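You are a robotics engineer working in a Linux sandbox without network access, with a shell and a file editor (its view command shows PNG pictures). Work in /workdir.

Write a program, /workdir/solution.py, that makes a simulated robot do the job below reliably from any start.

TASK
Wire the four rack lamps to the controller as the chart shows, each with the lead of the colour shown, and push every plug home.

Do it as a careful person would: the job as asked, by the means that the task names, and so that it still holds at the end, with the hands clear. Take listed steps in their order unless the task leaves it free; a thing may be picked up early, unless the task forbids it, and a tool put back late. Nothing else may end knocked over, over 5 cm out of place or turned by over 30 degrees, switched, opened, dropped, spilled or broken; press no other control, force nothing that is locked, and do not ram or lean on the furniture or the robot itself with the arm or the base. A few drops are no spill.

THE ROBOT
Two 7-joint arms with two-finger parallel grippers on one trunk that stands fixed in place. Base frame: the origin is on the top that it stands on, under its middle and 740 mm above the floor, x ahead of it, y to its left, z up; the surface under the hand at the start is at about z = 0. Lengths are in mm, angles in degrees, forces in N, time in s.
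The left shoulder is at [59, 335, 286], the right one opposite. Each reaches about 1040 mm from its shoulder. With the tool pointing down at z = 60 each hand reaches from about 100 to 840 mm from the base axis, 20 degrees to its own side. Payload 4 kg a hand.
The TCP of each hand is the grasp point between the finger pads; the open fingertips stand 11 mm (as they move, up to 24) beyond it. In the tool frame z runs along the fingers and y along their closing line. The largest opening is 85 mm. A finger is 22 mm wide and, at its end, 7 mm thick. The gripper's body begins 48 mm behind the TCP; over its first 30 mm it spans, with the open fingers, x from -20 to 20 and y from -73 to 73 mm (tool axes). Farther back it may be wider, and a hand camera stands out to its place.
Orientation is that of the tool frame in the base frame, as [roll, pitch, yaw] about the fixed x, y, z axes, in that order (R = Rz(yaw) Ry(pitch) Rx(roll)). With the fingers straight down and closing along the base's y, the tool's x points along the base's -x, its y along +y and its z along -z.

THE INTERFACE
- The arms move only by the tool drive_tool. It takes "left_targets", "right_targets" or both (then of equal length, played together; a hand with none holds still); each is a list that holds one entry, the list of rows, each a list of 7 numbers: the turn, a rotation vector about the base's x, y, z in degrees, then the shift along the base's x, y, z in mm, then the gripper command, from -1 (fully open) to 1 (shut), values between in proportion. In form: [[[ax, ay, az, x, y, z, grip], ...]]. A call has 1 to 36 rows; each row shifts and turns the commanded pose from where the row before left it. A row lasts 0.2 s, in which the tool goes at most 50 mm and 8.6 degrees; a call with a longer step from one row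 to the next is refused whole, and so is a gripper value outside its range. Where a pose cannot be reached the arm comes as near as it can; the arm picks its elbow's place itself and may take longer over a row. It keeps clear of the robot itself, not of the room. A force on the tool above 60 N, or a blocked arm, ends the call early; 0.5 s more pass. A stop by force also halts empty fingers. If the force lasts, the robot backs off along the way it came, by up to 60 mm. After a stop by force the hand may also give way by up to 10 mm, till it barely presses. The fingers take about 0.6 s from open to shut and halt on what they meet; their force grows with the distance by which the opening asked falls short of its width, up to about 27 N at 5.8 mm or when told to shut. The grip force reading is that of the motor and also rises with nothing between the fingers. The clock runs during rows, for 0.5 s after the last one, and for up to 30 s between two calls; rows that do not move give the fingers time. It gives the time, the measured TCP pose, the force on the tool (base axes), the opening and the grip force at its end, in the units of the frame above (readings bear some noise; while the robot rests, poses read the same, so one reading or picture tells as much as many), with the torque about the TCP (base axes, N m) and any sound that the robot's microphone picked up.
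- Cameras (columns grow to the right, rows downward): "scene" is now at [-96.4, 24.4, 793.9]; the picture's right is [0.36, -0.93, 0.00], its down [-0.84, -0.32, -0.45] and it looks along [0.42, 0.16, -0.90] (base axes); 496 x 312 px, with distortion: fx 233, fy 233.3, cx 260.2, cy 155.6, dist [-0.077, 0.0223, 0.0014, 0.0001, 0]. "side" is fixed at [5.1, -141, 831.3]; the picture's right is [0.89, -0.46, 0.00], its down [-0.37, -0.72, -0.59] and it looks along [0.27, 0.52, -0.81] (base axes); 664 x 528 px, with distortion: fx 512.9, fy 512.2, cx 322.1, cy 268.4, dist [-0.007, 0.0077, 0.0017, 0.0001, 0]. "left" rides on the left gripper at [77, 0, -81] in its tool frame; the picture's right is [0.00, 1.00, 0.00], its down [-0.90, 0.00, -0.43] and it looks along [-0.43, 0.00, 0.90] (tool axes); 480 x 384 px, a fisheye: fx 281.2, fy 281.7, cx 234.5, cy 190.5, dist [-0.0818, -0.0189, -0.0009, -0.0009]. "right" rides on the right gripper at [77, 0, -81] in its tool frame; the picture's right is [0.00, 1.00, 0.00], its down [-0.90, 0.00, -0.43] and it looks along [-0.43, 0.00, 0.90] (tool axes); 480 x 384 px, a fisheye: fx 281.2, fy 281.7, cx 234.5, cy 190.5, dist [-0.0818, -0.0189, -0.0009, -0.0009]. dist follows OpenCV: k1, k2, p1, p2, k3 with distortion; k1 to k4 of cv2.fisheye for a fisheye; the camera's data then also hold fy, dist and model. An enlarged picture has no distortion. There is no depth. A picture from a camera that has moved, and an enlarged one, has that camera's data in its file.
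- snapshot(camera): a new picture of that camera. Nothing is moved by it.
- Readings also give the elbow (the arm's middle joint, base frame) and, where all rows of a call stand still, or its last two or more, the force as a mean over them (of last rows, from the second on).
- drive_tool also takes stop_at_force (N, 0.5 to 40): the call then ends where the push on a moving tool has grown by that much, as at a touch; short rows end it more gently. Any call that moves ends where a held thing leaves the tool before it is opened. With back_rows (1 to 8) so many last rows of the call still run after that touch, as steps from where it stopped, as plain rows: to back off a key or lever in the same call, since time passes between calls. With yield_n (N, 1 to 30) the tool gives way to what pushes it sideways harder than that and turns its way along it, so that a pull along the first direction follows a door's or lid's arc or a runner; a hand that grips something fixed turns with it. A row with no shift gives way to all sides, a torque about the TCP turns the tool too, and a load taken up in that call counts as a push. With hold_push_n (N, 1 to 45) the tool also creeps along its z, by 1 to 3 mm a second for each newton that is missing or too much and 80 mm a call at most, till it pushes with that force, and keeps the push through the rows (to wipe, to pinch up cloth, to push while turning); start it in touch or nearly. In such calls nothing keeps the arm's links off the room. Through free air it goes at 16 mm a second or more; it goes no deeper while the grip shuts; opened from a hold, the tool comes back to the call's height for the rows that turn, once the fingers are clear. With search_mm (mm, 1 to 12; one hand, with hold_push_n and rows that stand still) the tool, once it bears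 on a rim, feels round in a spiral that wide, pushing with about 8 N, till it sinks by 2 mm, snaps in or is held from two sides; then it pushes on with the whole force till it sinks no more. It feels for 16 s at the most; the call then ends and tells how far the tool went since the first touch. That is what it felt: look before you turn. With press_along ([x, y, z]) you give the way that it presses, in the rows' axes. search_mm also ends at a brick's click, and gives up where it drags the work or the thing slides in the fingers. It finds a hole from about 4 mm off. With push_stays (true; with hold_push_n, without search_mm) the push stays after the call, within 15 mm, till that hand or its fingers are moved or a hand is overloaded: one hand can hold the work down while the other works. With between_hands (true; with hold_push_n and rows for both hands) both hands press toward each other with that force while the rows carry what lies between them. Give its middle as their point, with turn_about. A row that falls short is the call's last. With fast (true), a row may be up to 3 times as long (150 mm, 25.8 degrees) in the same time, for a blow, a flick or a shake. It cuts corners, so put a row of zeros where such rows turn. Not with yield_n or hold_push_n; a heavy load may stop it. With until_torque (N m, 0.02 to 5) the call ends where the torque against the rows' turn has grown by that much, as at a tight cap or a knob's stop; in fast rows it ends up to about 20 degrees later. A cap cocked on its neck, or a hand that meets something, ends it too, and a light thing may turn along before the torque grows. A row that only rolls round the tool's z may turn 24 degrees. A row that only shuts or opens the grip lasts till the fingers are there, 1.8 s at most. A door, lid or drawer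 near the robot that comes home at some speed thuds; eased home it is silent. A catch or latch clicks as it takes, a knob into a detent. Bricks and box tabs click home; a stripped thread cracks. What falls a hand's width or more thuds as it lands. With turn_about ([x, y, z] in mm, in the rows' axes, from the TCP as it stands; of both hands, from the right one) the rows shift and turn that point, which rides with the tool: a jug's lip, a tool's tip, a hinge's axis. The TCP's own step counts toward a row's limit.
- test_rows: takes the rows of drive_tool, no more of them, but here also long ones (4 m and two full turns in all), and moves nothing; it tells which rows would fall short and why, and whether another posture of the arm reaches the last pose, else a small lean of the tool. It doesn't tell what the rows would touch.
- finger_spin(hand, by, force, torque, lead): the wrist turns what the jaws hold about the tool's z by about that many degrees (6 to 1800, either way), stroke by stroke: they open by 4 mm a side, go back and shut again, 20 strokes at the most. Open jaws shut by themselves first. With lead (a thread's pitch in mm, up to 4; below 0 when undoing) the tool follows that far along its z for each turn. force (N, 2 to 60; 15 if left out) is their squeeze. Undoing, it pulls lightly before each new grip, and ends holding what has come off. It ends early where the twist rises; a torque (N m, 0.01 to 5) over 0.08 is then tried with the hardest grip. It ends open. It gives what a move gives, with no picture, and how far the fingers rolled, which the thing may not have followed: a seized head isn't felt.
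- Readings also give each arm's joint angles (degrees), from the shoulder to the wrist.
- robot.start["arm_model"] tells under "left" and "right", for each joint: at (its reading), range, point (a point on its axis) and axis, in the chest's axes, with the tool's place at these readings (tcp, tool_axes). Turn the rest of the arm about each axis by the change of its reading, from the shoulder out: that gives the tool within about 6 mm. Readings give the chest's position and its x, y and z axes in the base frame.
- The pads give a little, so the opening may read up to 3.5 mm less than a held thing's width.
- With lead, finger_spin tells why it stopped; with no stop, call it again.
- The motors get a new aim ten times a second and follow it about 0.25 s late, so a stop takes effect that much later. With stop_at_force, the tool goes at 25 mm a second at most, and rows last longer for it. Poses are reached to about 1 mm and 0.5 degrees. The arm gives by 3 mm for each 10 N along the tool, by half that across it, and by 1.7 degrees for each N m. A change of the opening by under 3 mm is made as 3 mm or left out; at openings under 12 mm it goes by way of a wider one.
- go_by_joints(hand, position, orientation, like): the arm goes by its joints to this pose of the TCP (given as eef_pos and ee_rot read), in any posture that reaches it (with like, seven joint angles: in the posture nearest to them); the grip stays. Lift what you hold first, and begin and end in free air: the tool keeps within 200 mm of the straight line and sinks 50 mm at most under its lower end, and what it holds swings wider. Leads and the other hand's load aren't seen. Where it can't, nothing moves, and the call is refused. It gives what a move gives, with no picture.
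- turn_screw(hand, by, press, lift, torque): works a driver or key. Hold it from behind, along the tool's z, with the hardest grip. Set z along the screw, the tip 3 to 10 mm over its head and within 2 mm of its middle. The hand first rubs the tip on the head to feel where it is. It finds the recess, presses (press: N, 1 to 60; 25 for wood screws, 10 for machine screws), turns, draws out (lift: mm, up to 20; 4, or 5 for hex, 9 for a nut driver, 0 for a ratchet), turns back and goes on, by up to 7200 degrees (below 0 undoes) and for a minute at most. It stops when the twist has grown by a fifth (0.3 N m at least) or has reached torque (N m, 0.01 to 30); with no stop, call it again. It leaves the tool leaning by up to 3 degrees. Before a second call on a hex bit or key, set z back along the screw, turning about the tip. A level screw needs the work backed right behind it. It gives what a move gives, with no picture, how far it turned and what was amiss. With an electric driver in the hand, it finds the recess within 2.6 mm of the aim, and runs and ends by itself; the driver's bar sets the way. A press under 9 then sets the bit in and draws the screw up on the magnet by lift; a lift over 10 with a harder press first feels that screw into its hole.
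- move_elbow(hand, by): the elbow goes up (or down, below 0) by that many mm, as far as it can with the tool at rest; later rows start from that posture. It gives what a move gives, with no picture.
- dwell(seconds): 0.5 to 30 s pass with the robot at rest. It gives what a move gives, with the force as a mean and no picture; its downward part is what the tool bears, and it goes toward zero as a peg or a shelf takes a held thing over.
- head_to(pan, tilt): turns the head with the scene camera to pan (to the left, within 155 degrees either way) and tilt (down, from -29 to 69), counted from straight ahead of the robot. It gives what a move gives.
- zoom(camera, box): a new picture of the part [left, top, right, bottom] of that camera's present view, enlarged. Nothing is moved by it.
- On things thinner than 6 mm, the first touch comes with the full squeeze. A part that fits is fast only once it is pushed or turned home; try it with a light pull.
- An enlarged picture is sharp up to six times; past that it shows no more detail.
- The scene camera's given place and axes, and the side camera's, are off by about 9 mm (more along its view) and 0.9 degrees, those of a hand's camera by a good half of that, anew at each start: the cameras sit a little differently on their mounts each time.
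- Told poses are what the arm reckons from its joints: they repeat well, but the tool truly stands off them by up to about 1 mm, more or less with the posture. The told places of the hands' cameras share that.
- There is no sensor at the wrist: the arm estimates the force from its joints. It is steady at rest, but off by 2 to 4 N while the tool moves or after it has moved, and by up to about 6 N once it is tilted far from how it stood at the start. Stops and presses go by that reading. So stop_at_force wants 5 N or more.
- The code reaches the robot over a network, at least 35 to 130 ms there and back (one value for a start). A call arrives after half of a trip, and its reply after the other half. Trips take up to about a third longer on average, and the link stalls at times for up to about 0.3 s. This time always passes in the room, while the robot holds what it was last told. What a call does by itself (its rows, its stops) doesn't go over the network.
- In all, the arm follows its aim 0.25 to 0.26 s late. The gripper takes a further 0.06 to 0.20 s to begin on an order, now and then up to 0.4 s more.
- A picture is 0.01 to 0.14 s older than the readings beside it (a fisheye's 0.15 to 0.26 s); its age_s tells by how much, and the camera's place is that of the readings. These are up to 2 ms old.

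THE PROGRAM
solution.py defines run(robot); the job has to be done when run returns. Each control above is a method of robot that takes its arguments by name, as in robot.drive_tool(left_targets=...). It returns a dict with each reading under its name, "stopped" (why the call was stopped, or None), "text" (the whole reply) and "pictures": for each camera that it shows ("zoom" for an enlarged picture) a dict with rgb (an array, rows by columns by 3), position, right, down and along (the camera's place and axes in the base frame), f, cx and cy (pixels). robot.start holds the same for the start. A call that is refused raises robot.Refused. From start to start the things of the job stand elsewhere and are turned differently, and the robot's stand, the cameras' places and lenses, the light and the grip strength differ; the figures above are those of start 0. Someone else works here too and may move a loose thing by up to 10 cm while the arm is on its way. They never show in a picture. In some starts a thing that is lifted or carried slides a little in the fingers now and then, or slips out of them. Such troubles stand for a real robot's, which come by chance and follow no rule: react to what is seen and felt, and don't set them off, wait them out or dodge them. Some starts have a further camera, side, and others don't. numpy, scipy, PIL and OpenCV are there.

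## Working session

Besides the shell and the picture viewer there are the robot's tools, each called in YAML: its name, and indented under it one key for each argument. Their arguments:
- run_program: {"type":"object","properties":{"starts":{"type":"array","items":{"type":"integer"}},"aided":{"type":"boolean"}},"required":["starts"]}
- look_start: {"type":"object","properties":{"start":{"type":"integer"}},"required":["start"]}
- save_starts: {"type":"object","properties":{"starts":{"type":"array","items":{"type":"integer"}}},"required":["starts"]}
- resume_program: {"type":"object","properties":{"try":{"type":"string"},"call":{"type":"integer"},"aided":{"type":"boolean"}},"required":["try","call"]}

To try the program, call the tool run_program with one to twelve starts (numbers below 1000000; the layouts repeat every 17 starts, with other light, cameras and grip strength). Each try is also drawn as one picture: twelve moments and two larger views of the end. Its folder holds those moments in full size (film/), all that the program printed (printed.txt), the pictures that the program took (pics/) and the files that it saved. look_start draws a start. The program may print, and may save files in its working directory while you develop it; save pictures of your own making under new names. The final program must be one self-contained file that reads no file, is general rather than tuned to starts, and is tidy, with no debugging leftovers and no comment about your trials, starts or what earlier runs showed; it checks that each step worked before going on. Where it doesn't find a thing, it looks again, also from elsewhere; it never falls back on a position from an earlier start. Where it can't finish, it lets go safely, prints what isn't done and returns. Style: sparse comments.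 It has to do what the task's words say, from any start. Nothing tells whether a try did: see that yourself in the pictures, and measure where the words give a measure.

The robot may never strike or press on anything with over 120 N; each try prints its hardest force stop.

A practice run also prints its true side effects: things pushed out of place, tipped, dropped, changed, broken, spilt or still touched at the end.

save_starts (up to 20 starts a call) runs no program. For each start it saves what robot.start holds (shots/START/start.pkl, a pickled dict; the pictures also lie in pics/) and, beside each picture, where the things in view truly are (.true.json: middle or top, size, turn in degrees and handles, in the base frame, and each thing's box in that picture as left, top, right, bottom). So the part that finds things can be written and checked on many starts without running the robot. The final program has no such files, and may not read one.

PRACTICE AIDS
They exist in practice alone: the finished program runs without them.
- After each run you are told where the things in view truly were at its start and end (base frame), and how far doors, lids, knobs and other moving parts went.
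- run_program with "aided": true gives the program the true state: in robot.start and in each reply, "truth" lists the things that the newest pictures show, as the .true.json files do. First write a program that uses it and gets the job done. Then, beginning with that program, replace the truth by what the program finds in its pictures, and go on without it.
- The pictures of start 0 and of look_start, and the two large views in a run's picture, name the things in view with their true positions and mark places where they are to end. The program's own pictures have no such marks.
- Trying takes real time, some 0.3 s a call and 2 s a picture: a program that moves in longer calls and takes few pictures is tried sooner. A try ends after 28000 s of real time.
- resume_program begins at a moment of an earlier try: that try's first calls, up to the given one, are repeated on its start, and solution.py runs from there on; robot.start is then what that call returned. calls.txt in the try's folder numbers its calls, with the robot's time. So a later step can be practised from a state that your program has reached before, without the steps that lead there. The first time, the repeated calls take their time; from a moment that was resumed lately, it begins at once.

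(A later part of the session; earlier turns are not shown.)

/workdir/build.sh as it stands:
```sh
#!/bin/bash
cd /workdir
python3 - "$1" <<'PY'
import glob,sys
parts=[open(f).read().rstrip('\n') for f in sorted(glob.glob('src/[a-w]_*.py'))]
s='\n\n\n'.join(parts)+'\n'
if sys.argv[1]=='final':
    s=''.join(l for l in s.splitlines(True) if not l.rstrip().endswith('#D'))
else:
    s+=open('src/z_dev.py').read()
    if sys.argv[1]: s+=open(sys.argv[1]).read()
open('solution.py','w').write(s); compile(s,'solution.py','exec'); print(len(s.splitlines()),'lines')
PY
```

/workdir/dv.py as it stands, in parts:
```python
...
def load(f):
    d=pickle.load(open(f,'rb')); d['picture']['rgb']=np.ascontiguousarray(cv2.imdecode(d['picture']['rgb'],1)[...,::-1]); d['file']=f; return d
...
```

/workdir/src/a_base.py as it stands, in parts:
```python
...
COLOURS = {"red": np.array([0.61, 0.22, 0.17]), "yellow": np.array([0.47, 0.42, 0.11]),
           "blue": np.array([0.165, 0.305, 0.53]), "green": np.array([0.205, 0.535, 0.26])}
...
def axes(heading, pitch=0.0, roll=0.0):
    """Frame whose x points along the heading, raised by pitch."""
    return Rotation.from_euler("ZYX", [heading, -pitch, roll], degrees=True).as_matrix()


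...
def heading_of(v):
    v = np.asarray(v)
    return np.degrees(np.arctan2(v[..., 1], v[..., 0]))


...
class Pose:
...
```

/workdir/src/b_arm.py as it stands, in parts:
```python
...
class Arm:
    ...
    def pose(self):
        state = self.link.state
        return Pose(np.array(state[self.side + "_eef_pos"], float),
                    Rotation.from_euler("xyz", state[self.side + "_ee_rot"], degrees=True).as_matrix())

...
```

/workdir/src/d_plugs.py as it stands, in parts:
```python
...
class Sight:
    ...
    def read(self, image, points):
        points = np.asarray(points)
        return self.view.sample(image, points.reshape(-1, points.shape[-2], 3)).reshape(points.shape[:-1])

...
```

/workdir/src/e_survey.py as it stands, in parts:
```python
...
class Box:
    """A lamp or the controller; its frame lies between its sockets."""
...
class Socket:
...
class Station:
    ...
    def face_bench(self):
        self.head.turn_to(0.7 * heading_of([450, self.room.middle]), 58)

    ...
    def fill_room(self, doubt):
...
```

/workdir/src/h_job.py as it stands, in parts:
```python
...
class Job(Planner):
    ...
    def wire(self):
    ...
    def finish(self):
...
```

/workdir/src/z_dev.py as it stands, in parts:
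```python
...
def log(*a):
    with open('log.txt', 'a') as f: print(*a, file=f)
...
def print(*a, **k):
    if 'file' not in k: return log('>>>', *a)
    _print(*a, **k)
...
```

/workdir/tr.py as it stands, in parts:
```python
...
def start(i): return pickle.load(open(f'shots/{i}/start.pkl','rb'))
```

```bash
cd /workdir && cat src/e_survey.py; cat sm.sh lg.sh
```

```text
# ---------------------------------------------------------------- survey

@dataclass(eq=False)
class Box:
    """A lamp or the controller; its frame lies between its sockets."""
    name: str
    pose: Pose
    count: int
    measured: bool = False


@dataclass(eq=False)
class Socket:
    box: Box
    index: int
    colour: str = ""
    number: np.ndarray = None
    plugged: bool = False

    @property
    def framed(self):
        return self.box.count > 1

    @property
    def pose(self):
        return self.box.pose.shifted(self.box.pose.R[:, 1] * PORT_PITCH * ((self.box.count - 1) / 2 - self.index))

    @property
    def home(self):
        """The pose of a plug that is pushed home."""
        return self.plug_at(NOSE[0])

    @property
    def way_in(self):
        return [self.plug_at(-35).at_height(CARRY_HEIGHT), self.plug_at(-14), self.home]

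    def plug_at(self, depth):
        return self.pose.ahead(depth - TIP)

    def __str__(self):
        return f"port {self.index + 1} from the left" if self.framed else self.box.name


class Station:
    """The robot and the row of boxes: finds the sockets, calibrates the cameras on them and reads the chart."""

    # Heading, tilt, and how far the TCP stands back from a box, aside and above it.
    LOOKS = [(0, 10, 70, 0, 130), (0, 8, 40, 0, 75), (45, 5, 55, 0, 90), (20, 30, 40, 0, 60), (-25, 5, 45, 0, 85),
             (0, 8, 40, 50, 90), (0, 8, 40, -50, 90)]

    def __init__(self, robot):
        self.link, self.room = Link(robot), Room()
        self.head = Head(self.link)
        self.arms = [Arm(self.link, self.room, side) for side in ("left", "right")]
        self.boxes, self.sockets, self.sightings = [], [], []
        self.bench = {}
        self.working = list(self.arms)

    def use(self, arm=None):
        """Parks every other arm."""
        for other in self.working:
            if other is not arm:
                other.park()
        self.working = [arm] if arm else []

    def face_bench(self):
        self.head.turn_to(0.7 * heading_of([450, self.room.middle]), 58)

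    def survey(self):
        self.find_row()
        for arm in self.arms:
            self.measure_side(arm)
        for box, arm in itertools.product(self.boxes, self.arms):
            if not box.measured:
                self.inspect(arm, box, self.LOOKS[:3])
        if not all(box.measured for box in self.boxes):
            raise Trouble("not every socket was found")
        self.sightings = [(arm, picture, s, centre_socket(View(picture, arm.mount_error), s.pose, pixel))
                          for arm, picture, s, pixel in self.sightings]
        self.adjust()
        self.fill_room(0.0)
        self.use()
        self.calibrate_head()
        self.assign_colours()

    def find_row(self):
        domes = find_domes(self.head.view)
        for pan, tilt in ((10, 56), (30, 56), (-15, 56), (10, 42)):
            if len(domes) != 4:
                self.use()
                self.head.turn_to(pan, tilt)
                domes = find_domes(self.head.view)
        if len(domes) != 4:
            raise Trouble("the four lamps were not found")
        domes = np.array(sorted(domes, key=lambda p: -p[1]))
        R = axes(heading_of(domes[0] - domes[3]) - 90)
        faces = [Pose(p - R[:, 0] * LAMP_WIDTH / 2, R).at_height(SOCKET_HEIGHT) for p in domes]
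        self.boxes = [Box(f"lamp {k + 1} from the left", face, 1) for k, face in enumerate(faces)]
        self.boxes.insert(2, Box("the controller", Pose((faces[1].p + faces[2].p) / 2, R), 4))
        self.sockets = [Socket(box, k) for box in self.boxes for k in range(box.count)]
        self.fill_room(20.0)

    def fill_room(self, doubt):
        room, row = self.room, self.boxes[2].pose.at_height(0)
        room.front, room.middle, room.left_bound = row.p[0] - doubt, row.p[1], max(550, self.boxes[0].pose.p[1] + 235)
        room.boxes = [(Pose(np.zeros(3), np.eye(3)), np.array([36.0, 36.0, 900.0]))]
        for box in self.boxes:
            width = LAMP_WIDTH if box.count == 1 else CONTROLLER_WIDTH
            middle = box.pose.at_height(0).ahead(LAMP_WIDTH / 2)
            room.boxes.append((middle, np.array([LAMP_WIDTH / 2, width / 2, BOX_HEIGHT]) + doubt))
            if box.count == 1:
                room.boxes.append((middle, np.array([21.0, 21.0, DOME_HEIGHT + 25]) + doubt))
        beyond = self.boxes[-1].pose.at_height(0).shifted(row.R[:, 1] * -290)
        room.boxes.append((beyond, np.array([300.0, 200.0, 70.0])))

    def viewpoint(self, arm, box, look):
        heading, tilt, back, aside, up = look
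        heading = box.pose.heading + (heading if arm.side == "left" else -heading)
        return Pose(box.pose.p + axes(heading) @ [-back, aside, up], hand_axes(heading, tilt))

    def measure_side(self, arm):
        """Calibrates the arm's camera on the innermost box that it reaches, and measures the boxes beyond."""
        calibrated = False
        for box in self.boxes[2::-1] if arm.side == "left" else self.boxes[2:]:
            if calibrated:
                self.inspect(arm, box, self.LOOKS[:1]) and self.inspect(arm, box, self.LOOKS[1:2])
            elif arm.spans([self.viewpoint(arm, box, look) for look in self.LOOKS[:4]]):
                calibrated = self.inspect(arm, box, self.LOOKS[:5] if box.count > 1 else self.LOOKS) >= 4

    def inspect(self, arm, box, looks):
        """Sights a box's sockets from several places. Tells how many of the looks found them."""
        sockets, good = [s for s in self.sockets if s.box is box], 0
        for look in looks:
            target = self.viewpoint(arm, box, look)
            if arm.least_cost([target]) > NO_WAY / 2:
                continue
            self.use(arm)
            if np.linalg.norm(arm.aim.p - target.p) > 150 or arm.way_cost([target]) > 8:
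                arm.travel([target])
            else:
                arm.go(target, rest=2)
            rough = not (box.measured and arm.mount_error.any())
            half = np.array([0, PORT_PITCH * (box.count - 1) / 2 + 30 + 25 * rough, 45 + 15 * rough])
            view = arm.look(box_corners(box.pose, half))
            if rough:
                places = discover_sockets(view, box.pose, box.count > 1, box.count, half[1])
                pixels = [] if places is None else view.project(places)
            else:
                pixels = [sight_socket(view, s.pose, s.framed, (16, 22)) for s in sockets]
            seen = [(arm, view.picture, s, pixel) for s, pixel in zip(sockets, pixels) if pixel is not None]
            if seen:
                self.sightings += seen
                box.measured, good = True, good + 1
                self.adjust()
        return good

    def adjust(self):
        """Fits the boxes' places and the errors of both hand cameras to all sightings."""
        views = [View(picture) for _, picture, _, _ in self.sightings]
        guesses = np.array([box.pose.p[:2] for box in self.boxes])

        def misses(x):
            for arm, error in zip(self.arms, x[:12].reshape(2, 6)):
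                arm.mount_error = error
            for box, place in zip(self.boxes, x[14:].reshape(-1, 2)):
                box.pose = Pose(np.r_[place, x[12]], axes(x[13]))
            known = [box.pose.p for box in self.boxes if box.measured]
            off_line = (known - np.mean(known, axis=0)) @ axes(x[13])[:, 0]
            parts = [x[:12] / np.tile([4, 4, 9, 0.6, 0.6, 0.6], 2), [(x[12] - SOCKET_HEIGHT) / 0.3, x[13] / 5],
                     (x[14:] - guesses.ravel()) / 100, off_line]
            for view, (arm, _, socket, pixel) in zip(views, self.sightings):
                view.correct(arm.mount_error)
                depth = view.pose.to_local(socket.pose.p)[2]
                parts.append((view.project(socket.pose.p) - pixel) * depth / view.focal / 0.3)
            return np.concatenate(parts)

        start = np.r_[*(arm.mount_error for arm in self.arms), SOCKET_HEIGHT, self.boxes[2].pose.heading, guesses.ravel()]
        rough = optimize.least_squares(misses, start, max_nfev=5).x
        misses(optimize.least_squares(misses, rough, loss="soft_l1", f_scale=3.0, max_nfev=10).x)

    def calibrate_head(self):
        """Corrects the scene camera by the lamps' domes, whose places are now known."""
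        self.face_bench()
        lamps = [box.pose for box in self.boxes if box.count == 1]
        domes = np.array([lamp.to_world([LAMP_WIDTH / 2, 0, DOME_HEIGHT - SOCKET_HEIGHT]) for lamp in lamps])
        view = self.head.look(np.vstack([domes + [0, 0, 60], domes - [250, 0, DOME_HEIGHT]]), 15)
        self.bench["head"] = bench_colour(view)
        found = np.reshape(find_domes(view), (-1, 3))
        distance = np.linalg.norm(found[:, None] - domes, axis=2)
        good = distance.min(axis=1) < 60
        if good.sum() < 3:
            raise Trouble("the lamps are hidden from the head camera")
        pixels, places = view.project(found[good]), domes[distance.argmin(axis=1)[good]]

        def misses(error):
            view.correct(error)
            return np.r_[error / [7, 7, 14, 0.9, 0.9, 0.9], (view.at_height(pixels, DOME_HEIGHT) - places).ravel()]

        self.head.mount_error = optimize.least_squares(misses, np.zeros(6)).x

    def assign_colours(self):
        """Reads the chart and matches its numbers with those over the sockets."""
        groups = [[s for s in self.sockets if s.framed == framed] for framed in (True, False)]
        for socket in self.sockets:
            views = [View(picture, arm.mount_error) for arm, picture, s, _ in self.sightings if s is socket]
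            glyphs = [g for g in (read_number(view, socket.pose, socket.framed) for view in views) if g is not None]
            socket.number = unit(np.median(glyphs, axis=0)) if glyphs else None
        behind = self.boxes[2].pose.at_height(140).ahead(200)
        for pan, tilt in ((None, None), (0, 45), (20, 40), (-20, 40)):
            if pan is not None:
                self.head.turn_to(heading_of(behind.p) + pan, tilt)
            wide = self.head.look(box_corners(behind, [110, 340, 140]))
            bars = find_bars(wide, self.bench["head"])
            if len(bars) < len(COLOURS):
                continue
            ends = np.vstack([(bar - bar.mean(axis=0)) * 3.3 + bar.mean(axis=0) for bar in bars.values()])
            close = self.head.look(wide.pose.p + 900 * wide.rays(ends), 8)
            for rows in filter(None, (read_chart(view, self.bench["head"]) for view in (close, wide))):
                orders = [pair_up([words[k] for words in rows.values()], [s.number for s in group])
                          for k, group in enumerate(groups)]
                if all(orders):
                    for group, order in zip(groups, orders):
                        for colour, k in zip(rows, order):
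                            group[k].colour = colour
                    return self.face_bench() if pan is not None else None
        raise Trouble("the chart could not be read")
#!/bin/bash
# compact summary
for r in "$@"; do echo "=== $r"; python3 - $r <<'P'
import sys,re
out=[];last=None
for l in open(f'/workdir/runs/{sys.argv[1]}/log.txt'):
    l=l.strip()
    m=re.search(r't=(\d+)',l)
    if m: t=m[1]
    if l.startswith('LEAD'): out.append('\n%s %s:'%(t,l[5:])) if l.endswith(' 1') else out.append(' |'); last=None
    elif l.startswith('PLAN'): last=re.sub(r' from the left','',l).split(' cost')[0].split(' ',2)[2]
    elif l.startswith('grip gap'): out.append(' %s g%s'%(last or 'regrip',l.split()[2])); last=None
    elif l.startswith('>>>'): out.append(' [%s]'%l[4:].replace('Trying again: ','')[:48])
    elif 'heard: pop' in l: out.append(' POP')
    elif 'heard: thud' in l: out.append(' THUD')
    elif 'REFUSED' in l: out.append(' REFUSED')
    elif l.startswith('check'):
        v=l.split('[')[1].split(); out.append(' c%.1f'%float(v[0]))
s=''.join(out); s=re.sub(r'(( \|)?( \[[^]]*\]))\1{2,}',lambda m:m[1]+'*%d'%(len(m[0])//len(m[1])),s); print(s[:2500])
P
done
#!/bin/bash
# lg.sh run  -> high-level log
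sed -E "s/array//g; s/np.float64//g; s/ from the left//g; s/(, )?'stops so far[^']*'//; s/!! \[\]//; s/  +/ /g; s/the force on the tool changed by as much as was asked.*/SOFTSTOP/; s/ q \[[^]]*\]//" runs/$1/log.txt | grep -v -E "^ #[0-9]+ (dr|go|zoom|snap|head)[^!]*$" | grep -v -E "^ (push|mouth|locate)" | cut -c1-${2:-220}
```

```bash
cd /workdir && cat src/d_plugs.py; ./sm.sh 018_start28 018_start22 018_start32; grep -h SURVEY runs/018_start{28,22,32}/log.txt
```

```text
# ---------------------------------------------------------------- plugs and cords

def chroma(rgb):
    rgb = rgb + 12 * BENCH_COLOUR
    return rgb / rgb.sum(axis=-1, keepdims=True)


def colour_shares(rgb, bench):
    """How much of each lead's colour a pixel holds: 0 on the bench and on grey, 1 on the lead."""
    off = chroma(rgb.astype(np.float32) * (BENCH_COLOUR / bench * bench.sum())) - BENCH_COLOUR
    shares = {}
    for name, colour in COLOURS.items():
        way = colour - BENCH_COLOUR
        along = off @ unit(way)
        across = np.sqrt(np.maximum((off ** 2).sum(axis=-1) - along ** 2, 0))
        stray = np.maximum(across - 0.2 * along - 0.035, 0)
        shares[name] = np.clip((along - 4 * stray) / np.linalg.norm(way), 0, 1).astype(np.float32)
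    return shares


def bench_colour(view):
    pixels = cv2.blur(view.rgb, (3, 3))[::3, ::3].reshape(-1, 3).astype(float)
    pixels = chroma(pixels[pixels.sum(axis=1) > 180])
    colour = BENCH_COLOUR
    for radius in (0.05, 0.035, 0.025):
        near = pixels[np.linalg.norm(pixels - colour, axis=1) < radius]
        colour = np.median(near, axis=0) if len(near) > 200 else colour
    return colour


def ring(x, radius):
    a = np.radians(np.arange(0, 360, 15))
    return np.column_stack([np.full(len(a), x), radius * np.cos(a), radius * np.sin(a)])


@functools.cache
def plug_parts():
    """Corner points of the plug's convex parts."""
    corners = np.array(list(itertools.product((-1, 1), repeat=3)))
    octant = unit(np.array([c for c in itertools.product(range(4), repeat=3) if sum(c) == 3], float))
    return {"body": np.vstack([c * (BODY / 2 - BODY_ROUNDING + BODY_ROUNDING * octant) for c in corners]),
            "relief": np.vstack([ring(-BODY[0] / 2, RELIEF_RADII[0]), ring(-TAIL, RELIEF_RADII[1])]),
            "nose": corners * NOSE / 2 + [BODY[0] / 2 + NOSE[0] / 2, 0, 0],
            "cord": np.vstack([ring(-TAIL, CORD_RADIUS), ring(-TAIL - 10, CORD_RADIUS)])}


def plug_pattern(heading, sight):
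    """Weights for matching a plug on a map with 1 mm pixels, seen along the given direction."""
    masks = {}
    for name, points in plug_parts().items():
        points = points @ axes(heading).T
        flat = points[:, :2] - points[:, 2:] * sight[:2] / sight[2]
        hull = cv2.convexHull(np.round((flat[:, ::-1] + 42) * 16).astype(np.int32))
        masks[name] = cv2.fillConvexPoly(np.zeros((85, 85), np.uint8), hull, 1, shift=4)
    coloured = masks["body"] | masks["relief"]
    if axes(heading)[:, 0] @ sight < 0:
        coloured &= ~masks["nose"]
    inner = cv2.erode(coloured, np.ones((2, 2)))
    around = cv2.dilate(coloured, np.ones((9, 9))) & ~cv2.dilate(coloured | masks["cord"], np.ones((2, 2)))
    weights = inner + 0.5 * (masks["cord"] & ~inner) - 0.5 * around - 0.7 * (masks["nose"] & ~coloured)
    return (weights / weights[weights > 0].sum()).astype(np.float32)


def match_plug(view, share, near, reach, headings=range(0, 360, 8)):
    """The best-matching pose of a lying plug near a place, and its score."""
    span = np.arange(-reach - 42, reach + 43)
    x, y = np.meshgrid(near[0] + span, near[1] + span, indexing="ij")
    patch = np.minimum(view.sample(share, np.dstack([x, y, np.full(x.shape, near[2])])) / 0.7, 1)
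    best = (None, -1.0)
    for heading in headings:
        score = cv2.matchTemplate(patch, plug_pattern(heading, near - view.pose.p), cv2.TM_CCORR)
        if score.max() > best[1]:
            i, j = np.unravel_index(score.argmax(), score.shape)
            best = Pose(near + [i - reach, j - reach, 0], axes(heading)), float(score.max())
    return best


def outline(view, pose):
    """Points of the plug's coloured outline in its own frame, and the outward normals in the picture."""
    hulls = {}
    for name, points in plug_parts().items():
        uv = view.project(pose.to_world(points))
        order = cv2.convexHull(uv.astype(np.float32), returnPoints=False)[:, 0]
        side = np.roll(uv[order], -1, axis=0) - uv[order]
        hulls[name] = points[order], uv[order], unit(side[:, ::-1] * [1, -1]), np.linalg.norm(side, axis=1)
    mm = view.focal[0] / view.pose.to_local(pose.p)[2]
    nose_in_front = pose.to_local(view.pose.p)[0] > BODY[0] / 2
    found = []
    for name, others in (("body", ["relief", "cord"] + ["nose"] * int(nose_in_front)), ("relief", ["body", "cord"])):
        corners, _, normals, lengths = hulls[name]
        ends = np.cumsum(lengths)
        at = np.arange(0, ends[-1], 0.7 * mm)
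        k = np.searchsorted(ends, at)
        part = ((ends[k] - at) / lengths[k])[:, None]
        points = corners[k] * part + np.roll(corners, -1, axis=0)[k] * (1 - part)
        uv = view.project(pose.to_world(points))
        free = view.sees(pose.to_world(points), 3)
        for other in others:
            free &= ((uv[:, None] - hulls[other][1]) * hulls[other][2]).sum(axis=2).max(axis=1) > 0.7 * mm
        found.append((points[free], normals[k][free]))
    return *map(np.vstack, zip(*found)), mm


def find_edges(view, share, pose, reach):
    """Where the picture shows the outline: model points, their normals and pixels, and weights."""
    points, normals, mm = outline(view, pose)
    uv = view.project(pose.to_world(points))
    steps = np.arange(-reach - 0.6, reach + 0.61, 0.1)
    grid = uv[:, None] + normals[:, None] * steps[:, None] * mm
    profiles = ndimage.map_coordinates(share, [grid[..., 1], grid[..., 0]], order=1, mode="nearest")
    fall = -ndimage.gaussian_filter1d(profiles, max(2.5, 12 / mm), axis=1, order=1) * max(6.5, 32 / mm)
    fall *= 1 - 0.5 * (steps / steps[-1]) ** 2
    shifts = steps[0] + 0.1 * np.array([peak_place(f) for f in fall])
    return points, normals / mm, uv + normals * shifts[:, None] * mm, np.clip(fall.max(axis=1) / 0.25, 0, 1) ** 2


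def fit_plug(view, share, prior, spread, start=None, gripped=False):
    """Fits the plug's outline to the picture. Gives the pose and the share of the outline that fits.

    spread tells how far the pose may lie from the prior, along and about the prior's axes. The last
    two unknowns are how much thinner the plug looks: all round, and where the pads cover its sides.
    """
    def pose_at(x):
        return prior @ Pose(x[:3], turn(x[3:6]))

    def misses(x):
        sides = (np.abs(points[:, 1]) > BODY[1] / 2 - 0.6) & (points[:, 0] > -BODY[0] / 2 - 0.1)
        return ((view.project(pose_at(x).to_world(points)) - uv) * normals).sum(axis=1) + x[6] + x[7] * sides

    offset = prior.inverse() @ (start or prior)
    x, spread = np.r_[offset.p, rotvec(offset.R), 0.0, 0.0], np.r_[spread, 0.1, 1.0 if gripped else 0.01]
    for reach in (4.0, 2.5, 1.5, 1.0, 1.0):
        points, normals, uv, strength = find_edges(view, share, pose_at(x), reach)
        if len(strength) < 30:
            return prior, 0.0
        for _ in range(4):
            miss = misses(x)
            J = np.column_stack([(misses(x + d) - miss) / 1e-3 for d in 1e-3 * np.eye(8)])
            weights = strength / (1 + (miss / (0.25 * reach)) ** 2) ** 2 / (0.35 * reach) ** 2
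            x = x - np.linalg.solve(J.T * weights @ J + np.diag(spread ** -2.0), J.T * weights @ miss + x / spread ** 2)
    return pose_at(x), float(np.mean(strength * (np.abs(misses(x)) < 0.45)))


def silhouette(view, pose, margin):
    """Mask of the pixels that a plug covers."""
    mask = np.zeros(view.rgb.shape[:2], np.uint8)
    for points in plug_parts().values():
        uv = np.clip(view.project(pose.to_world(points)), -5000, 5000)
        cv2.fillConvexPoly(mask, cv2.convexHull(np.round(uv).astype(np.int32)), 1)
    size = 2 * round(min(margin * view.focal[0] / np.linalg.norm(pose.p - view.pose.p), 30)) + 1
    return cv2.dilate(mask, np.ones((size, size))) > 0


@dataclass(eq=False)
class Plug:
    """A loose plug; with no score, it is only where the cord goes out of sight."""
    colour: str
    pose: Pose
    score: float

    @property
    def tail(self):
        return Pose(self.pose.ahead(-TAIL).p, axes(self.pose.heading))

    def boxes(self):
        return [(self.pose, BODY / 2), (self.pose.ahead(TIP - NOSE[0] / 2), NOSE / 2),
                (self.pose.ahead(RELIEF_LENGTH / 2 - TAIL), np.array([RELIEF_LENGTH / 2, 4.0, 4.0]))]


def distinct(plugs):
    kept = []
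    for plug in sorted(plugs, key=lambda p: -p.score):
        if all(np.linalg.norm(plug.pose.p - other.pose.p) > 13 for other in kept):
            kept.append(plug)
    return kept


class Sight:
    """A view with the leads' colours picked out."""

    def __init__(self, view, bench):
        self.view, self.shares = view, colour_shares(view.rgb, bench)
        self.leads = np.max(list(self.shares.values()), axis=0)

    def hide(self, colour, pose):
        self.shares[colour] = self.shares[colour] * ~silhouette(self.view, pose, 2.0)

    def read(self, image, points):
        points = np.asarray(points)
        return self.view.sample(image, points.reshape(-1, points.shape[-2], 3)).reshape(points.shape[:-1])

    def plugs(self, colour):
        """Likely plugs in a top view, the best first."""
        thick, found = cv2.blur(self.shares[colour], (12, 12)), []
        for _ in range(10):
            row, column = np.unravel_index(thick.argmax(), thick.shape)
            if thick[row, column] < 0.3:
                break
            cv2.circle(thick, (int(column), int(row)), 15, 0, -1)
            pose, score = match_plug(self.view, self.shares[colour], self.view.at_height([column, row], BODY[2] / 2), 12)
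            if score > 0.45:
                found.append(Plug(colour, pose, score))
        return distinct(found)

    def locate(self, plug, reach, turns):
        """The exact pose of a plug in a close view, or None."""
        share = self.shares[plug.colour]
        headings = plug.pose.heading + np.arange(-turns, turns + 1, 8)
        guess, score = match_plug(self.view, share, plug.pose.at_height(BODY[2] / 2).p, reach, headings)
        pose, support = fit_plug(self.view, share, guess.at_height(8.0), [6, 6, 4, 7, 9, 10], guess)
        log("  locate", plug.colour, desc(pose), round(score, 2), round(support, 2))  #D
        if support < (0.45 if pose.p[2] > 3 else 0.8) or score < 0.45:
            return None
        if pose.p[2] < BODY[2] / 2 + 0.3:
            return Pose(self.view.at_height(self.view.project(pose.p), BODY[2] / 2), axes(pose.heading))
        return Pose(pose.p, axes(pose.heading, pose.pitch))

    def follow_cord(self, colour, start, length):
        """Frames along a cord from the start on, each with its x pointing back along it."""
        frames, lost = [start], 0
        turns = np.arange(-40, 41, 8.0)
        while len(frames) * CORD_STEP < length and lost < 6:
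            here = frames[-1]
            ways = -direction(here.heading + turns)
            scores = self.read(self.shares[colour], here.p + ways[:, None] * np.arange(3, 17.0)[:, None]).mean(axis=1)
            k = np.argmax(scores * (1 - (turns / 90) ** 2)) if scores.max() > 0.15 else len(turns) // 2
            lost = lost + 1 if scores.max() < 0.15 else 0
            height = max(CORD_RADIUS, here.p[2] - 0.6 - 0.15 * max(here.p[2] - 7, 0))
            frames.append(Pose(here.p + CORD_STEP * ways[k], axes(here.heading + turns[k])).at_height(height))
        return frames[:len(frames) - lost]

    def centre_on_cord(self, colour, frame, reach):
        """The frame moved aside and turned to lie on its cord, and how well the cord shows there."""
        aside, angle = (g.ravel() for g in np.meshgrid(np.arange(-reach, reach + 0.1, 0.5), np.arange(-24, 25, 4.0)))
        places = frame.p + aside[:, None] * frame.R[:, 1]
        along, across = (g.ravel()[:, None] for g in np.meshgrid(np.arange(-12, 13, 3.0), (-1.5, 0, 1.5)))
        ways = direction(frame.heading + angle)[:, None]
        scores = self.read(self.shares[colour], places[:, None] + along * ways + across * np.cross(UP, ways)).mean(axis=1)
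        best = np.argmax(scores - 0.01 * np.abs(aside) - 0.001 * np.abs(angle))
        return Pose(places[best], axes(frame.heading + angle[best])), float(scores[best])

    def hanging_points(self, colour, tail):
        """Where the cord from a socket may be; a top view leaves its height open."""
        start = Pose(self.view.at_height(self.view.project(tail.p), CORD_RADIUS), tail.R)
        return np.array([self.view.at_height(self.view.project(frame.p), z)
                         for k, frame in enumerate(self.follow_cord(colour, start, HANGING_LENGTH))
                         for z in np.arange(CORD_RADIUS, min(54, 10 + (HANGING_LENGTH - k * CORD_STEP) / 2.8), 5)])

    def allows(self, colour, points):
        """Which of the points may lie on a cord, going by this close view."""
        mask = self.near([colour], round(5 * self.view.focal[0] / self.view.pose.p[2])).astype(np.float32)
        return ~self.view.sees(points) | (self.read(mask, points[None])[0] > 0.5)

    def cord_points(self, colour):
        return self.view.at_height(np.argwhere(cv2.blur(self.shares[colour], (3, 3)) > 0.6)[:, ::-1], CORD_RADIUS)

    def frame_on_cord(self, colour, place):
        tries = [self.centre_on_cord(colour, Pose(place, axes(heading)), 2.0) for heading in range(0, 180, 45)]
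        return max(tries, key=lambda t: t[1])[0]

    def cord_ends(self, colour, seed):
        """Where a cord goes out of sight, both ways from a random point of it, as poses that point outwards."""
        points = self.cord_points(colour)
        if not len(points):
            return []
        start = self.frame_on_cord(colour, np.random.default_rng(seed).choice(points))
        ends = [self.follow_cord(colour, Pose(start.p, axes(start.heading + turned)), LEAD_LENGTH)[-1]
                for turned in (0, 180)]
        return [Pose(end.p, axes(end.heading + 180)) for end in ends]

    def is_left_of(self, plug, other):
        """Whether a plug's half of the lead runs on the left of the other half, looking towards the plugs."""
        halves = [self.follow_cord(p.colour, p.tail, 220) for p in (plug, other)]
        return sum(np.cross(a.R[:, 0] + b.R[:, 0], a.p - b.p)[2] for a, b in zip(*halves)) > 0

    def crowding(self, colour, weight, places):
        """How thickly leads lie round places of a top view; the given lead counts with its own weight."""
        leads = (self.leads > 0.3) - np.float32(1 - weight) * (self.shares[colour] > 0.3)
        return self.read(cv2.blur(leads, (49, 49)), places).mean(axis=-1)

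    def near(self, colours, pixels):
        """Mask of the given leads and what is next to them."""
        mask = np.zeros(self.leads.shape, bool)
        for colour in colours:
            mask |= self.shares[colour] > 0.3
        return ndimage.binary_dilation(mask, iterations=pixels)

    def touches(self, colour, others):
        return np.sum((self.shares[colour] > 0.3) & self.near(others, 3)) > 10

    def pieces(self, colour, bridges):
        """Into how many pieces a lead is cut by what lies on it, not counting the given colours."""
        own = self.shares[colour] > 0.3
        labels, _ = ndimage.label(own | self.near(bridges, 2), np.ones((3, 3)))
        return int((np.bincount(labels[own]) > 40).sum())
=== 018_start28

77 red 1: lamp 2 left g14.7 c0.3
141 red 1: port 1 right g14.7 c1.4
189 blue 1: lamp 1 left g14.7 c0.8
255 blue 1: port 3 right g14.7 c1.5
299 yellow 1: hoist left g3.7 | lamp 3 right g14.7 c-0.1
427 yellow 1: port 2 right g15.2 c0.0
479 green 1: hoist left g3.9 [the lead slipped out of the fingers.] | [the green lead is not where it was.] | port 4 left g20.0 [the fingers did not close on what they should.] | lamp 4 left g20.0 [the fingers did not close on what they should.] | lamp 4 left g20.0 [the fingers did not close on what they should.] | port 4 left g14.0 [the green plug lies on its side.] | [the green lead is not where it was.] | roll right g3.2 | lamp 4 left g14.0 [the green plug lies on its side.] | port 4 right g20.5 [the fingers did not close on what they should.] | port 4 right g14.0 [the green plug lies on its side.] | roll right g3.2 | lamp 4 left g14.0 [the green plug does not go into lamp 4 from the ] |
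=== 018_start22

84 red 1: lamp 2 left g15.1 c0.6
143 red 1: port 1 right g14.8 c1.2
192 blue 1: hoist right g3.2 | lamp 1 left g15.1 c0.3
330 blue 1: port 3 right g14.8 c1.0
379 yellow 1: [the fingers met something on their way down.] | hoist left g3.6 | lamp 3 right g14.8 c0.4
534 yellow 1: port 2 right g15.5 c1.2
593 green 1: hoist left g3.6 | [the fingers met something on their way down.] | move right g3.6 | [the green lead is not where it was.] | [the green lead is not where it was.] | lamp 4 right g14.0 [the green plug lies on its side.] | [the green lead is not where it was.] | [the green lead is not where it was.] | roll right g3.2 | move right g11.5 | lamp 4 left g15.1 c1.1
1006 green 1: move left g3.2 | port 4 right g15.1 c0.8 c0.4 c0.4 c1.7 c0.9 c0.8 c1.2 c1.1 c0.5
=== 018_start32

66 red 1: lamp 2 left g15.1 c0.5
124 red 1: port 1 right g14.8 c1.4
173 blue 1: hoist right g3.9 | lamp 1 left g14.8 c0.4
319 blue 1: port 3 left g15.1 c0.8
363 green 1: hoist left g3.9 | lamp 4 right g15.1 c0.5
503 green 1: port 4 left g14.8 c1.3
564 yellow 1: hoist left g3.6 | lamp 3 left g14.0 [the yellow plug lies on its side.] | port 2 right g14.0 [the yellow plug lies on its side.] | roll right g3.6 | move right g15.1 | lamp 3 left g14.8 c0.7
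859 yellow 1: port 2 left g15.6 c1.3 c0.2 c0.9 c1.7 c0.5 c0.9 c1.0 c0.7 c0.7
SURVEY [('b', 420.8, 435.2, 45.0), ('r', 421.1, 309.9, 45.0), ('r', 420.6, 176.6, 45.0), ('y', 420.6, 128.6, 45.0), ('b', 420.7, 80.6, 45.0), ('g', 420.7, 32.6, 45.0), ('y', 421.0, -100.3, 45.0), ('g', 421.0, -225.6, 45.0)] [array([-1.5,  3. , -1.5,  0.7,  0.3, -0.2]), array([-2.2,  4.1,  1.4,  0.2, -0.2, -0.4])]
SURVEY [('b', 420.5, 435.1, 45.3), ('r', 420.5, 310.3, 45.3), ('r', 420.6, 177.1, 45.3), ('y', 420.6, 129.1, 45.3), ('b', 420.6, 81.1, 45.3), ('g', 420.6, 33.1, 45.3), ('y', 420.7, -99.7, 45.3), ('g', 420.5, -224.6, 45.3)] [array([ 1.3,  3.4,  7.8, -0.3,  0.2,  0.2]), array([-3.3,  2.1,  9.5, -0.2, -0.1, -0.1])]
SURVEY [('b', 420.4, 335.7, 45.4), ('r', 420.7, 210.8, 45.4), ('r', 420.9, 77.9, 45.4), ('y', 420.8, 29.9, 45.4), ('b', 420.8, -18.1, 45.4), ('g', 420.7, -66.1, 45.4), ('y', 420.5, -198.9, 45.4), ('g', 420.2, -324.3, 45.4)] [array([ 3. , -6. ,  8.8, -0.2, -0.2, -0.2]), array([ 2.9,  2.4, -2.6,  0.3,  0.1,  0. ])]
```

```bash
cd /workdir && for r in 28 22 32; do echo == $r; grep -n -B6 -E "^(LEAD)" runs/018_start$r/log.txt | grep -E "LEAD|PLUGS|#[0-9]+ (go|dr)" | cut -c1-150 | tail -32; done; head -5 runs/018_start32/calls.txt; sed -n 310,322p runs/018_start32/calls.txt | cut -c1-120
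```

```text
== 28
434-PLUGS [('g', 320, 67, 168, 0.88), ('g', 332, 24, 168, 0.88)]
435:LEAD green 4
451-      #291 dr l t=596 [460.3, 435.5, 390.0] [180, 0, 30] F [1.0, -1.7, -0.1] g 31.5 q [23, 17, 55, 77, -14, 93, 0] 
456-PLUGS [('g', 332, 24, 168, 0.88), ('g', 319, 64, 176, 0.88)]
457:LEAD green 5
481-      #307 dr l t=626 [460.8, 434.7, 389.9] [-180, 0, 60] F [2.1, -1.8, -0.2] g 31.5 q [-41, 17, -38, 74, 11, 92, -55] 
486-PLUGS [('g', 319, 63, 176, 0.87), ('g', 332, 24, 168, 0.87)]
487:LEAD green 6
504-      #320 dr l t=647 [460.4, 435.0, 388.8] [-180, 0, 90] F [3.1, -0.6, 0.0] g 23.9 q [-42, 18, -40, 74, 11, 92, -86] 
509-PLUGS [('g', 333, 22, 168, 0.88), ('g', 318, 63, 176, 0.87)]
510:LEAD green 7
520-      #328 dr r t=668 [461.1, -429.1, 391.7] [180, 0, -90] F [0.6, -2.1, -1.1] g 20.0 q [-11, 14, 4, 75, -1, 91, -75] 
525-PLUGS [('g', 333, 22, 168, 0.88), ('g', 319, 63, 176, 0.87)]
526:LEAD green 8
547-      #347 dr r t=725 [460.7, -429.5, 389.7] [-180, 0, 90] F [-0.7, -2.8, -0.4] g 43.9 q [-9, 14, 7, 76, -2, 91, 106] 
552-PLUGS [('g', 294, 57, 144, 0.92), ('g', 274, -164, -176, 0.9)]
553:LEAD green 9
579-      #365 dr l t=763 [459.7, 434.6, 389.8] [-180, 0, 0] F [2.3, -0.8, 1.1] g 31.3 q [5, 14, 27, 76, -6, 91, 21] 
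584-PLUGS [('g', 293, 55, 144, 0.92), ('g', 274, -164, -176, 0.91)]
585:LEAD green 10
601-      #378 dr r t=782 [459.9, -429.7, 390.9] [-180, 0, -30] F [-0.5, 0.0, -0.2] g 31.3 q [0, 14, 20, 76, -4, 91, -11] 
606-PLUGS [('g', 293, 55, 144, 0.92), ('g', 274, -164, -176, 0.9)]
607:LEAD green 11
623-      #391 dr r t=803 [459.8, -429.8, 390.8] [180, 0, -90] F [-0.4, -0.8, -0.5] g 23.9 q [6, 14, 27, 76, -6, 92, -70] 
628-PLUGS [('g', 293, 55, 144, 0.91), ('g', 276, -162, -176, 0.85)]
629:LEAD green 12
663-      #418 dr r t=874 [460.1, -429.0, 390.5] [180, 0, 60] F [-0.1, -1.5, -0.4] g 44.4 q [-20, 14, -8, 76, 2, 91, 72] 
668-PLUGS [('g', 266, 41, 144, 0.9), ('g', 272, -159, 176, 0.88)]
669:LEAD green 13
763-      #478 dr l t=1010 [459.2, 434.5, 390.6] [-180, 0, -30] F [1.2, -3.8, 0.6] g 43.9 q [4, 14, 26, 76, -6, 91, 51] 
768-PLUGS [('g', 66, -112, -176, 0.95), ('g', 152, -130, 16, 0.89)]
769:LEAD green 14
== 22
487-PLUGS [('g', 264, -184, -88, 0.89), ('g', 283, -175, -88, 0.84)]
488:LEAD green 3
506-      #335 dr r t=765 [460.2, -430.7, 389.2] [180, 0, -60] F [1.0, 1.1, 1.0] g 43.9 q [-31, 15, -23, 75, 6, 91, -51] 
511-PLUGS [('g', 152, -138, -104, 0.96), ('g', 280, -162, -80, 0.94)]
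512:LEAD green 4
523-      #344 dr l t=781 [460.8, 436.3, 388.8] [-180, 0, -120] F [-1.7, -1.4, 1.8] g 31.7 q [-58, 29, -75, 74, 28, 97, 109] 
528-PLUGS [('g', 152, -138, -104, 0.96), ('g', 280, -162, -80, 0.94)]
529:LEAD green 5
539-      #352 dr l t=798 [461.7, 437.5, 389.5] [-180, 0, -120] F [-0.7, -1.2, 2.1] g 31.7 q [-58, 28, -73, 74, 27, 97, 110] 
544-PLUGS [('g', 152, -138, -104, 0.96), ('g', 280, -162, -80, 0.94)]
545:LEAD green 6
569-      #368 dr r t=828 [461.0, -429.3, 389.4] [-180, 0, -30] F [1.3, 1.3, 0.5] g 31.0 q [-24, 14, -13, 75, 3, 91, -19] 
574-PLUGS [('g', 152, -138, -104, 0.96), ('g', 280, -162, -80, 0.94)]
575:LEAD green 7
585-      #376 dr r t=841 [460.9, -430.7, 390.3] [-180, 0, 0] F [1.0, 2.0, -0.2] g 31.0 q [-27, 15, -18, 75, 4, 91, 10] 
590-PLUGS [('g', 152, -138, -104, 0.96), ('g', 280, -162, -80, 0.94)]
591:LEAD green 8
601-      #384 dr r t=854 [460.4, -431.4, 389.7] [-180, 0, 0] F [1.1, 1.8, 0.0] g 31.0 q [-29, 15, -20, 75, 5, 91, 10] 
606-PLUGS [('g', 153, -138, -104, 0.96), ('g', 280, -162, -80, 0.94)]
607:LEAD green 9
634-      #406 dr r t=907 [460.5, -430.1, 389.9] [180, 0, 60] F [0.0, 3.0, 0.8] g 44.3 q [-18, 14, -6, 76, 1, 91, 73] 
639-PLUGS [('g', 266, -190, -96, 0.85), ('g', 244, -184, -128, 0.85)]
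640:LEAD green 10
659-      #422 dr r t=946 [460.7, -430.7, 391.5] [-180, 0, -60] F [0.3, 1.6, -1.0] g 43.6 q [-6, 13, 12, 76, -2, 91, -43] 
664-PLUGS [('g', 132, -10, -128, 0.95), ('g', 264, -179, -96, 0.95)]
665:LEAD green 11
708-      #453 dr l t=1006 [459.8, 435.2, 390.8] [180, 0, 0] F [-0.9, -1.7, 0.3] g 31.0 q [-34, 16, -26, 75, 7, 91, 9] 
713-PLUGS [('g', 254, -130, 120, 0.5)]
714:LEAD green 1
732-      #470 dr l t=1052 [458.6, 435.4, 390.4] [-180, 0, 90] F [-1.7, 0.0, 2.2] g 43.9 q [-18, 14, -3, 76, 1, 91, -76] 
737-PLUGS [('g', 104, -60, -128, 0.95)]
738:LEAD green 2
== 32
235-PLUGS [('y', 249, 32, -120, 0.95), ('y', 217, 51, -112, 0.92), ('b', 364, 48, 40, 0.94), ('g', 393, 135, -104, 0.96), ('g', 352, 145, -104, 0.95)]
236:LEAD blue 1
278-      #188 dr l t=363 [458.5, 430.2, 389.9] [-180, 0, -60] F [-1.6, -0.9, 1.0] g 30.7 q [-38, 16, -34, 75, 9, 91, 66] 
283-PLUGS [('y', 283, 42, -104, 0.94), ('y', 259, 65, -96, 0.93), ('g', 393, 135, -104, 0.96), ('g', 352, 145, -104, 0.95)]
284:LEAD green 1
305-      #208 dr l t=452 [457.3, 426.6, 386.9] [180, 0, 120] F [-2.1, -0.5, 2.2] g 43.7 q [-45, 18, -45, 76, 13, 91, -118] 
310-PLUGS [('y', 290, 50, -104, 0.95), ('y', 263, 70, -96, 0.94), ('g', 263, -129, -104, 0.93), ('g', 282, -99, -80, 0.82)]
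311:LEAD green 2
352-      #237 dr r t=503 [461.5, -429.7, 389.5] [-180, 0, 60] F [1.9, 1.2, -1.5] g 30.7 q [-26, 15, -17, 75, 4, 91, 70] 
357-PLUGS [('y', 290, 50, -104, 0.94), ('y', 262, 70, -96, 0.93), ('g', 403, -255, 8, 0.95)]
358:LEAD green 1
401-      #268 dr l t=564 [458.9, 429.9, 390.3] [180, 0, -60] F [-2.4, -1.7, 1.6] g 30.7 q [5, 14, 25, 77, -6, 91, 80] 
406-PLUGS [('y', 290, 50, -104, 0.94), ('y', 262, 70, -96, 0.93)]
407:LEAD yellow 1
427-      #287 dr l t=641 [458.4, 432.1, 392.5] [-180, 0, -90] F [-2.7, -2.1, 1.1] g 43.7 q [-17, 13, -4, 76, 1, 91, 104] 
432-PLUGS [('y', 198, -57, -112, 0.94), ('y', 167, -36, -120, 0.93)]
433:LEAD yellow 2
453-      #302 dr l t=682 [459.8, 430.3, 390.5] [-180, 0, 180] F [-1.3, -0.8, 2.0] g 30.7 q [-55, 24, -66, 74, -158, -95, -7] 
458-PLUGS [('y', 198, -57, -112, 0.95), ('y', 166, -36, -120, 0.93)]
459:LEAD yellow 3
476-      #315 dr r t=703 [460.5, -429.7, 389.5] [-180, 0, -60] F [1.0, 0.6, 0.1] g 30.7 q [-14, 14, 0, 76, 0, 91, -46] 
481-PLUGS [('y', 199, -58, -112, 0.94), ('y', 166, -36, -120, 0.93)]
482:LEAD yellow 4
503-      #333 dr r t=748 [460.1, -430.7, 390.5] [-180, 0, -60] F [1.6, -0.5, 0.4] g 44.5 q [-23, 14, -12, 75, 2, 91, -48] 
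508-PLUGS [('y', 201, -174, -128, 0.94), ('y', 134, -86, -160, 0.94)]
509:LEAD yellow 5
527-      #349 dr r t=784 [461.7, -430.7, 390.4] [-180, 0, -120] F [-0.2, 0.6, 0.3] g 43.9 q [-19, 14, -6, 75, 2, 91, -107] 
532-PLUGS [('y', 211, -159, -120, 0.94), ('y', 135, 40, 168, 0.91)]
533:LEAD yellow 6
578-      #381 dr l t=859 [460.5, 430.9, 390.8] [180, 0, -30] F [-2.9, -0.3, 1.9] g 30.7 q [-25, 14, -15, 75, 3, 91, 41] 
583-PLUGS [('y', 158, -210, -152, 0.94)]
584:LEAD yellow 1
1 3.1 s drive_tool
2 5.9 s drive_tool
3 6.0 s zoom
4 8.1 s drive_tool
5 8.2 s zoom
310 691.2 s drive_tool
311 693.4 s drive_tool
312 694.7 s drive_tool
313 696.1 s drive_tool
314 697.9 s drive_tool
315 703.1 s drive_tool
316 703.2 s zoom
317 703.2 s zoom
318 703.3 s zoom
319 703.4 s zoom
320 714.7 s go_by_joints
321 716.7 s drive_tool
322 716.8 s zoom
```

```bash
cd /workdir && cat > mk10.py <<'E'
"""mk10.py RUN:CALL ... -> x10.py that continues those runs from that call"""
import sys,re,glob,pickle,numpy as np
from numpy import array
T={}
for a in sys.argv[1:]:
    run,call=a.split(':'); call=int(call)
    L=open(f'runs/{run}/log.txt').read().splitlines()
    socks=eval(re.search(r'SURVEY (\[.*?\)\]) \[array',next(l for l in L if l.startswith('SURVEY')))[1])
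    t=float(next(l for l in open(f'runs/{run}/calls.txt') if l.startswith(f'{call} ')).split()[1])
    err={};bench={}
    for f in sorted(glob.glob(f'runs/{run}/p[0-9]*.pkl')):
        d=pickle.load(open(f,'rb')); err[d['camera'] or 'scene']=np.round(d['err'],3).tolist(); bench={k:np.round(v,4).tolist() for k,v in d['bench'].items()}
    plugged=set()
    for l in L:
        m=re.match(r'\s+#(\d+) ',l)
        if m and int(m[1])>call: break
        m=re.match(r'\s+check (\w+ \d)',l)
        if m: plugged.add(m[1])
    T[round(t)]=dict(socks=socks,err=err,bench=bench,plugged=sorted(plugged))
open('x10.py','w').write('''
_T=%r
def run(robot):
    J=Job(robot); t=robot.start['clock']; D=_T[min(_T,key=lambda k:abs(k-t))]
    P=np.array([s[1:] for s in D['socks']]); R=axes(heading_of(P[0]-P[-1])-90)
    faces=[P[0],P[1],P[2:6].mean(0),P[6],P[7]]; names=['lamp 1 from the left','lamp 2 from the left','the controller','lamp 3 from the left','lamp 4 from the left']
    J.boxes=[Box(n,Pose(p,R),4 if k==2 else 1,True) for k,(n,p) in enumerate(zip(names,faces))]
    J.sockets=[Socket(b,k) for b in J.boxes for k in range(b.count)]
    for s,c in zip(J.sockets,D['socks']):
        s.colour=next(n for n in COLOURS if n[0]==c[0]); s.plugged=str(s)[:6] in D['plugged']
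    J.fill_room(0.); J.bench={k:np.array(v) for k,v in D['bench'].items()}
    for a in J.arms: a.mount_error=np.array(D['err'][a.side]); J.bench.setdefault(a.side,J.bench['head'])
    J.head.mount_error=np.array(D['err']['scene']); J.face_bench()
    log("SURVEY", [(s.colour[0], *s.pose.p.round(1).tolist()) for s in J.sockets], [a.mount_error.round(1) for a in J.arms])
    J.check_all=lambda: (setattr(J,'in_doubt',False), J.link.heard.pop('pop',0))
    J.wire(); J.finish()
'''%T)
print({k:v['plugged'] for k,v in T.items()})
E
python3 mk10.py 018_start28:320 018_start22:368 018_start32:315 && ./build.sh x10.py
```

```text
{647: ['lamp 1', 'lamp 2', 'lamp 3', 'port 1', 'port 2', 'port 3'], 828: ['lamp 1', 'lamp 2', 'lamp 3', 'port 1', 'port 2', 'port 3'], 703: ['lamp 1', 'lamp 2', 'lamp 4', 'port 1', 'port 3', 'port 4']}
2221 lines
```

resume_program:
  try: "018_start32"
  call: 315

```text
start 32: the program crashed; ended at 702 s after 0 calls; force stops 0; side effects: none; picture: runs/019_start32/film.png
truly, at the start (base frame, mm): red lead middle [188.0, -237.0, 3.0]; red plug middle [232.0, -79.0, 7.0], turned -23.0 degrees; red plug middle [271.0, -96.0, 7.0], turned -23.0 degrees; yellow lead middle [305.0, 185.0, 3.0]; yellow plug middle [209.0, 51.0, 7.0], turned 152.0 degrees; yellow plug middle [246.0, 31.0, 7.0], turned 152.0 degrees; blue lead middle [366.0, -310.0, 3.0]; blue plug middle [362.0, -153.0, 7.0], turned 7.0 degrees; blue plug middle [404.0, -148.0, 7.0], turned 7.0 degrees; green lead middle [379.0, 299.0, 4.0]; green plug middle [347.0, 144.0, 7.0], turned 166.0 degrees; green plug middle [388.0, 134.0, 7.0], turned 166.0 degrees; wiring chart middle [613.0, 48.0, 133.0], turned -84.0 degrees; thumb nut middle [453.0,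 -424.0, 8.0], turned 0.0 degrees; steel roller middle [311.0, -465.0, 26.0], turned -90.0 degrees; thumb nut middle [443.0, -481.0, 8.0], turned 0.0 degrees
truly, at the end (base frame, mm): red lead middle [251.0, 150.0, 15.0]; red plug middle [407.0, 210.0, 45.0], turned -90.0 degrees; red plug middle [407.0, 77.0, 45.0], turned -90.0 degrees; yellow lead middle [264.0, 91.0, 16.0]; yellow plug middle [162.0, -34.0, 8.0], turned 106.0 degrees; yellow plug middle [197.0, -56.0, 8.0], turned -133.0 degrees; blue lead middle [274.0, 160.0, 21.0]; blue plug middle [407.0, 335.0, 45.0], turned -89.0 degrees; blue plug middle [407.0, -19.0, 45.0], turned -91.0 degrees; green lead middle [282.0, -207.0, 21.0]; green plug middle [407.0, -67.0, 45.0], turned -90.0 degrees; green plug middle [407.0, -325.0, 45.0], turned -90.0 degrees; thumb nut middle [453.0, -424.0, 8.0], turned 0.0 degrees; thumb nut middle [443.0, -481.0, 8.0], turned 0.0 degrees; steel roller middle [311.0, -465.0, 26.0], turned -90.0 degrees; thumb nut middle [453.0, -538.0, 8.0], turned 0.0 degrees
Traceback (most recent call last):
  File "solution.py", line 2209, in run
    J=Job(robot); t=robot.start['clock']; D=_T[min(_T,key=lambda k:abs(k-t))]
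  File "solution.py", line 2204, in _dev_init
    _JOB.append(self); _init(self, robot)
                       ~~~~~^^^^^^^^^^^^^
  File "solution.py", line 1789, in __init__
    super().__init__(robot)
    ~~~~~~~~~~~~~~~~^^^^^^^
  File "solution.py", line 1432, in __init__
    super().__init__(robot)
    ~~~~~~~~~~~~~~~~^^^^^^^
  File "solution.py", line 1092, in __init__
    self.head = Head(self.link)
                ~~~~^^^^^^^^^^^
  File "solution.py", line 545, in __init__
    self.picture = link.state["pictures"]["scene"]
                   ~~~~~~~~~~~~~~~~~~~~~~^^^^^^^^^
KeyError: 'scene'
```

```bash
cd /workdir && python3 - <<'E'
s=open('mk10.py').read()
s=s.replace("""    J=Job(robot); t=robot.start['clock']""","""    log('START', list(robot.start), list(robot.start.get('pictures',{})))
    robot.start['pictures']={c:robot.snapshot(camera=c)['pictures'][c] for c in ('scene','left','right')}
    for k,v in _S.items(): robot.start.setdefault(k,v)
    J=Job(robot); t=robot.start['clock']""")
s=s.replace("_T=%r\n","_T=%r\n_S=%r\n").replace("'''%T)","'''%(T,S))")
s=s.replace("T={}\n","T={}\nS0=pickle.load(open(sorted(glob.glob('shots/*/start.pkl'))[0],'rb')); S={k:S0[k] for k in ('arm_model','chest position','chest axes')}\n")
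open('mk10.py','w').write(s)
E
python3 mk10.py 018_start28:320 018_start22:368 018_start32:315 && ./build.sh x10.py && grep -n "^_S" solution.py | cut -c1-300; python3 - <<'E'
import pickle,glob
for f in sorted(glob.glob('/workdir/shots/*/start.pkl'))[:4]:
    d=pickle.load(open(f,'rb')); print(f,d['chest position'],d['arm_model']['left']['point'][:2],d['arm_model']['left']['at'])
E
```

```text
{647: ['lamp 1', 'lamp 2', 'lamp 3', 'port 1', 'port 2', 'port 3'], 828: ['lamp 1', 'lamp 2', 'lamp 3', 'port 1', 'port 2', 'port 3'], 703: ['lamp 1', 'lamp 2', 'lamp 4', 'port 1', 'port 3', 'port 4']}
2225 lines
2208:_S={'arm_model': {'left': {'at': [-9.16, 8.1, 25.7, 87.52, -3.51, 85.24, -145.01], 'range': [[-175.0, 175.0], [-126.0, 126.0], [-175.0, 175.0], [2.0, 145.0], [-175.0, 175.0], [-117.0, 117.0], [-175.0, 175.0]], 'point': [[60.0, 330.0, -128.3], [59.1, 335.3, 0.0], [87.4, 346.3, 208.3], [120.3, 34
/workdir/shots/0/start.pkl [-0.0, 0.0, 285.7] [[60.0, 330.0, -128.3], [59.1, 335.3, 0.0]] [-9.16, 8.1, 25.7, 87.52, -3.51, 85.24, -145.01]
/workdir/shots/1/start.pkl [0.0, 0.1, 285.8] [[60.0, 330.0, -128.3], [59.4, 335.3, 0.0]] [-5.94, 16.3, -38.72, 88.62, 10.39, 78.67, 146.33]
/workdir/shots/10/start.pkl [0.1, -0.1, 285.8] [[60.0, 330.0, -128.3], [56.2, 333.8, 0.0]] [-45.08, 29.42, -82.0, 81.16, 29.12, 93.79, 146.33]
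/workdir/shots/11/start.pkl [-0.1, 0.1, 285.6] [[60.0, 330.0, -128.3], [55.8, 333.3, 0.0]] [-51.53, 34.22, -90.76, 88.12, 34.21, 91.99, 141.91]
```

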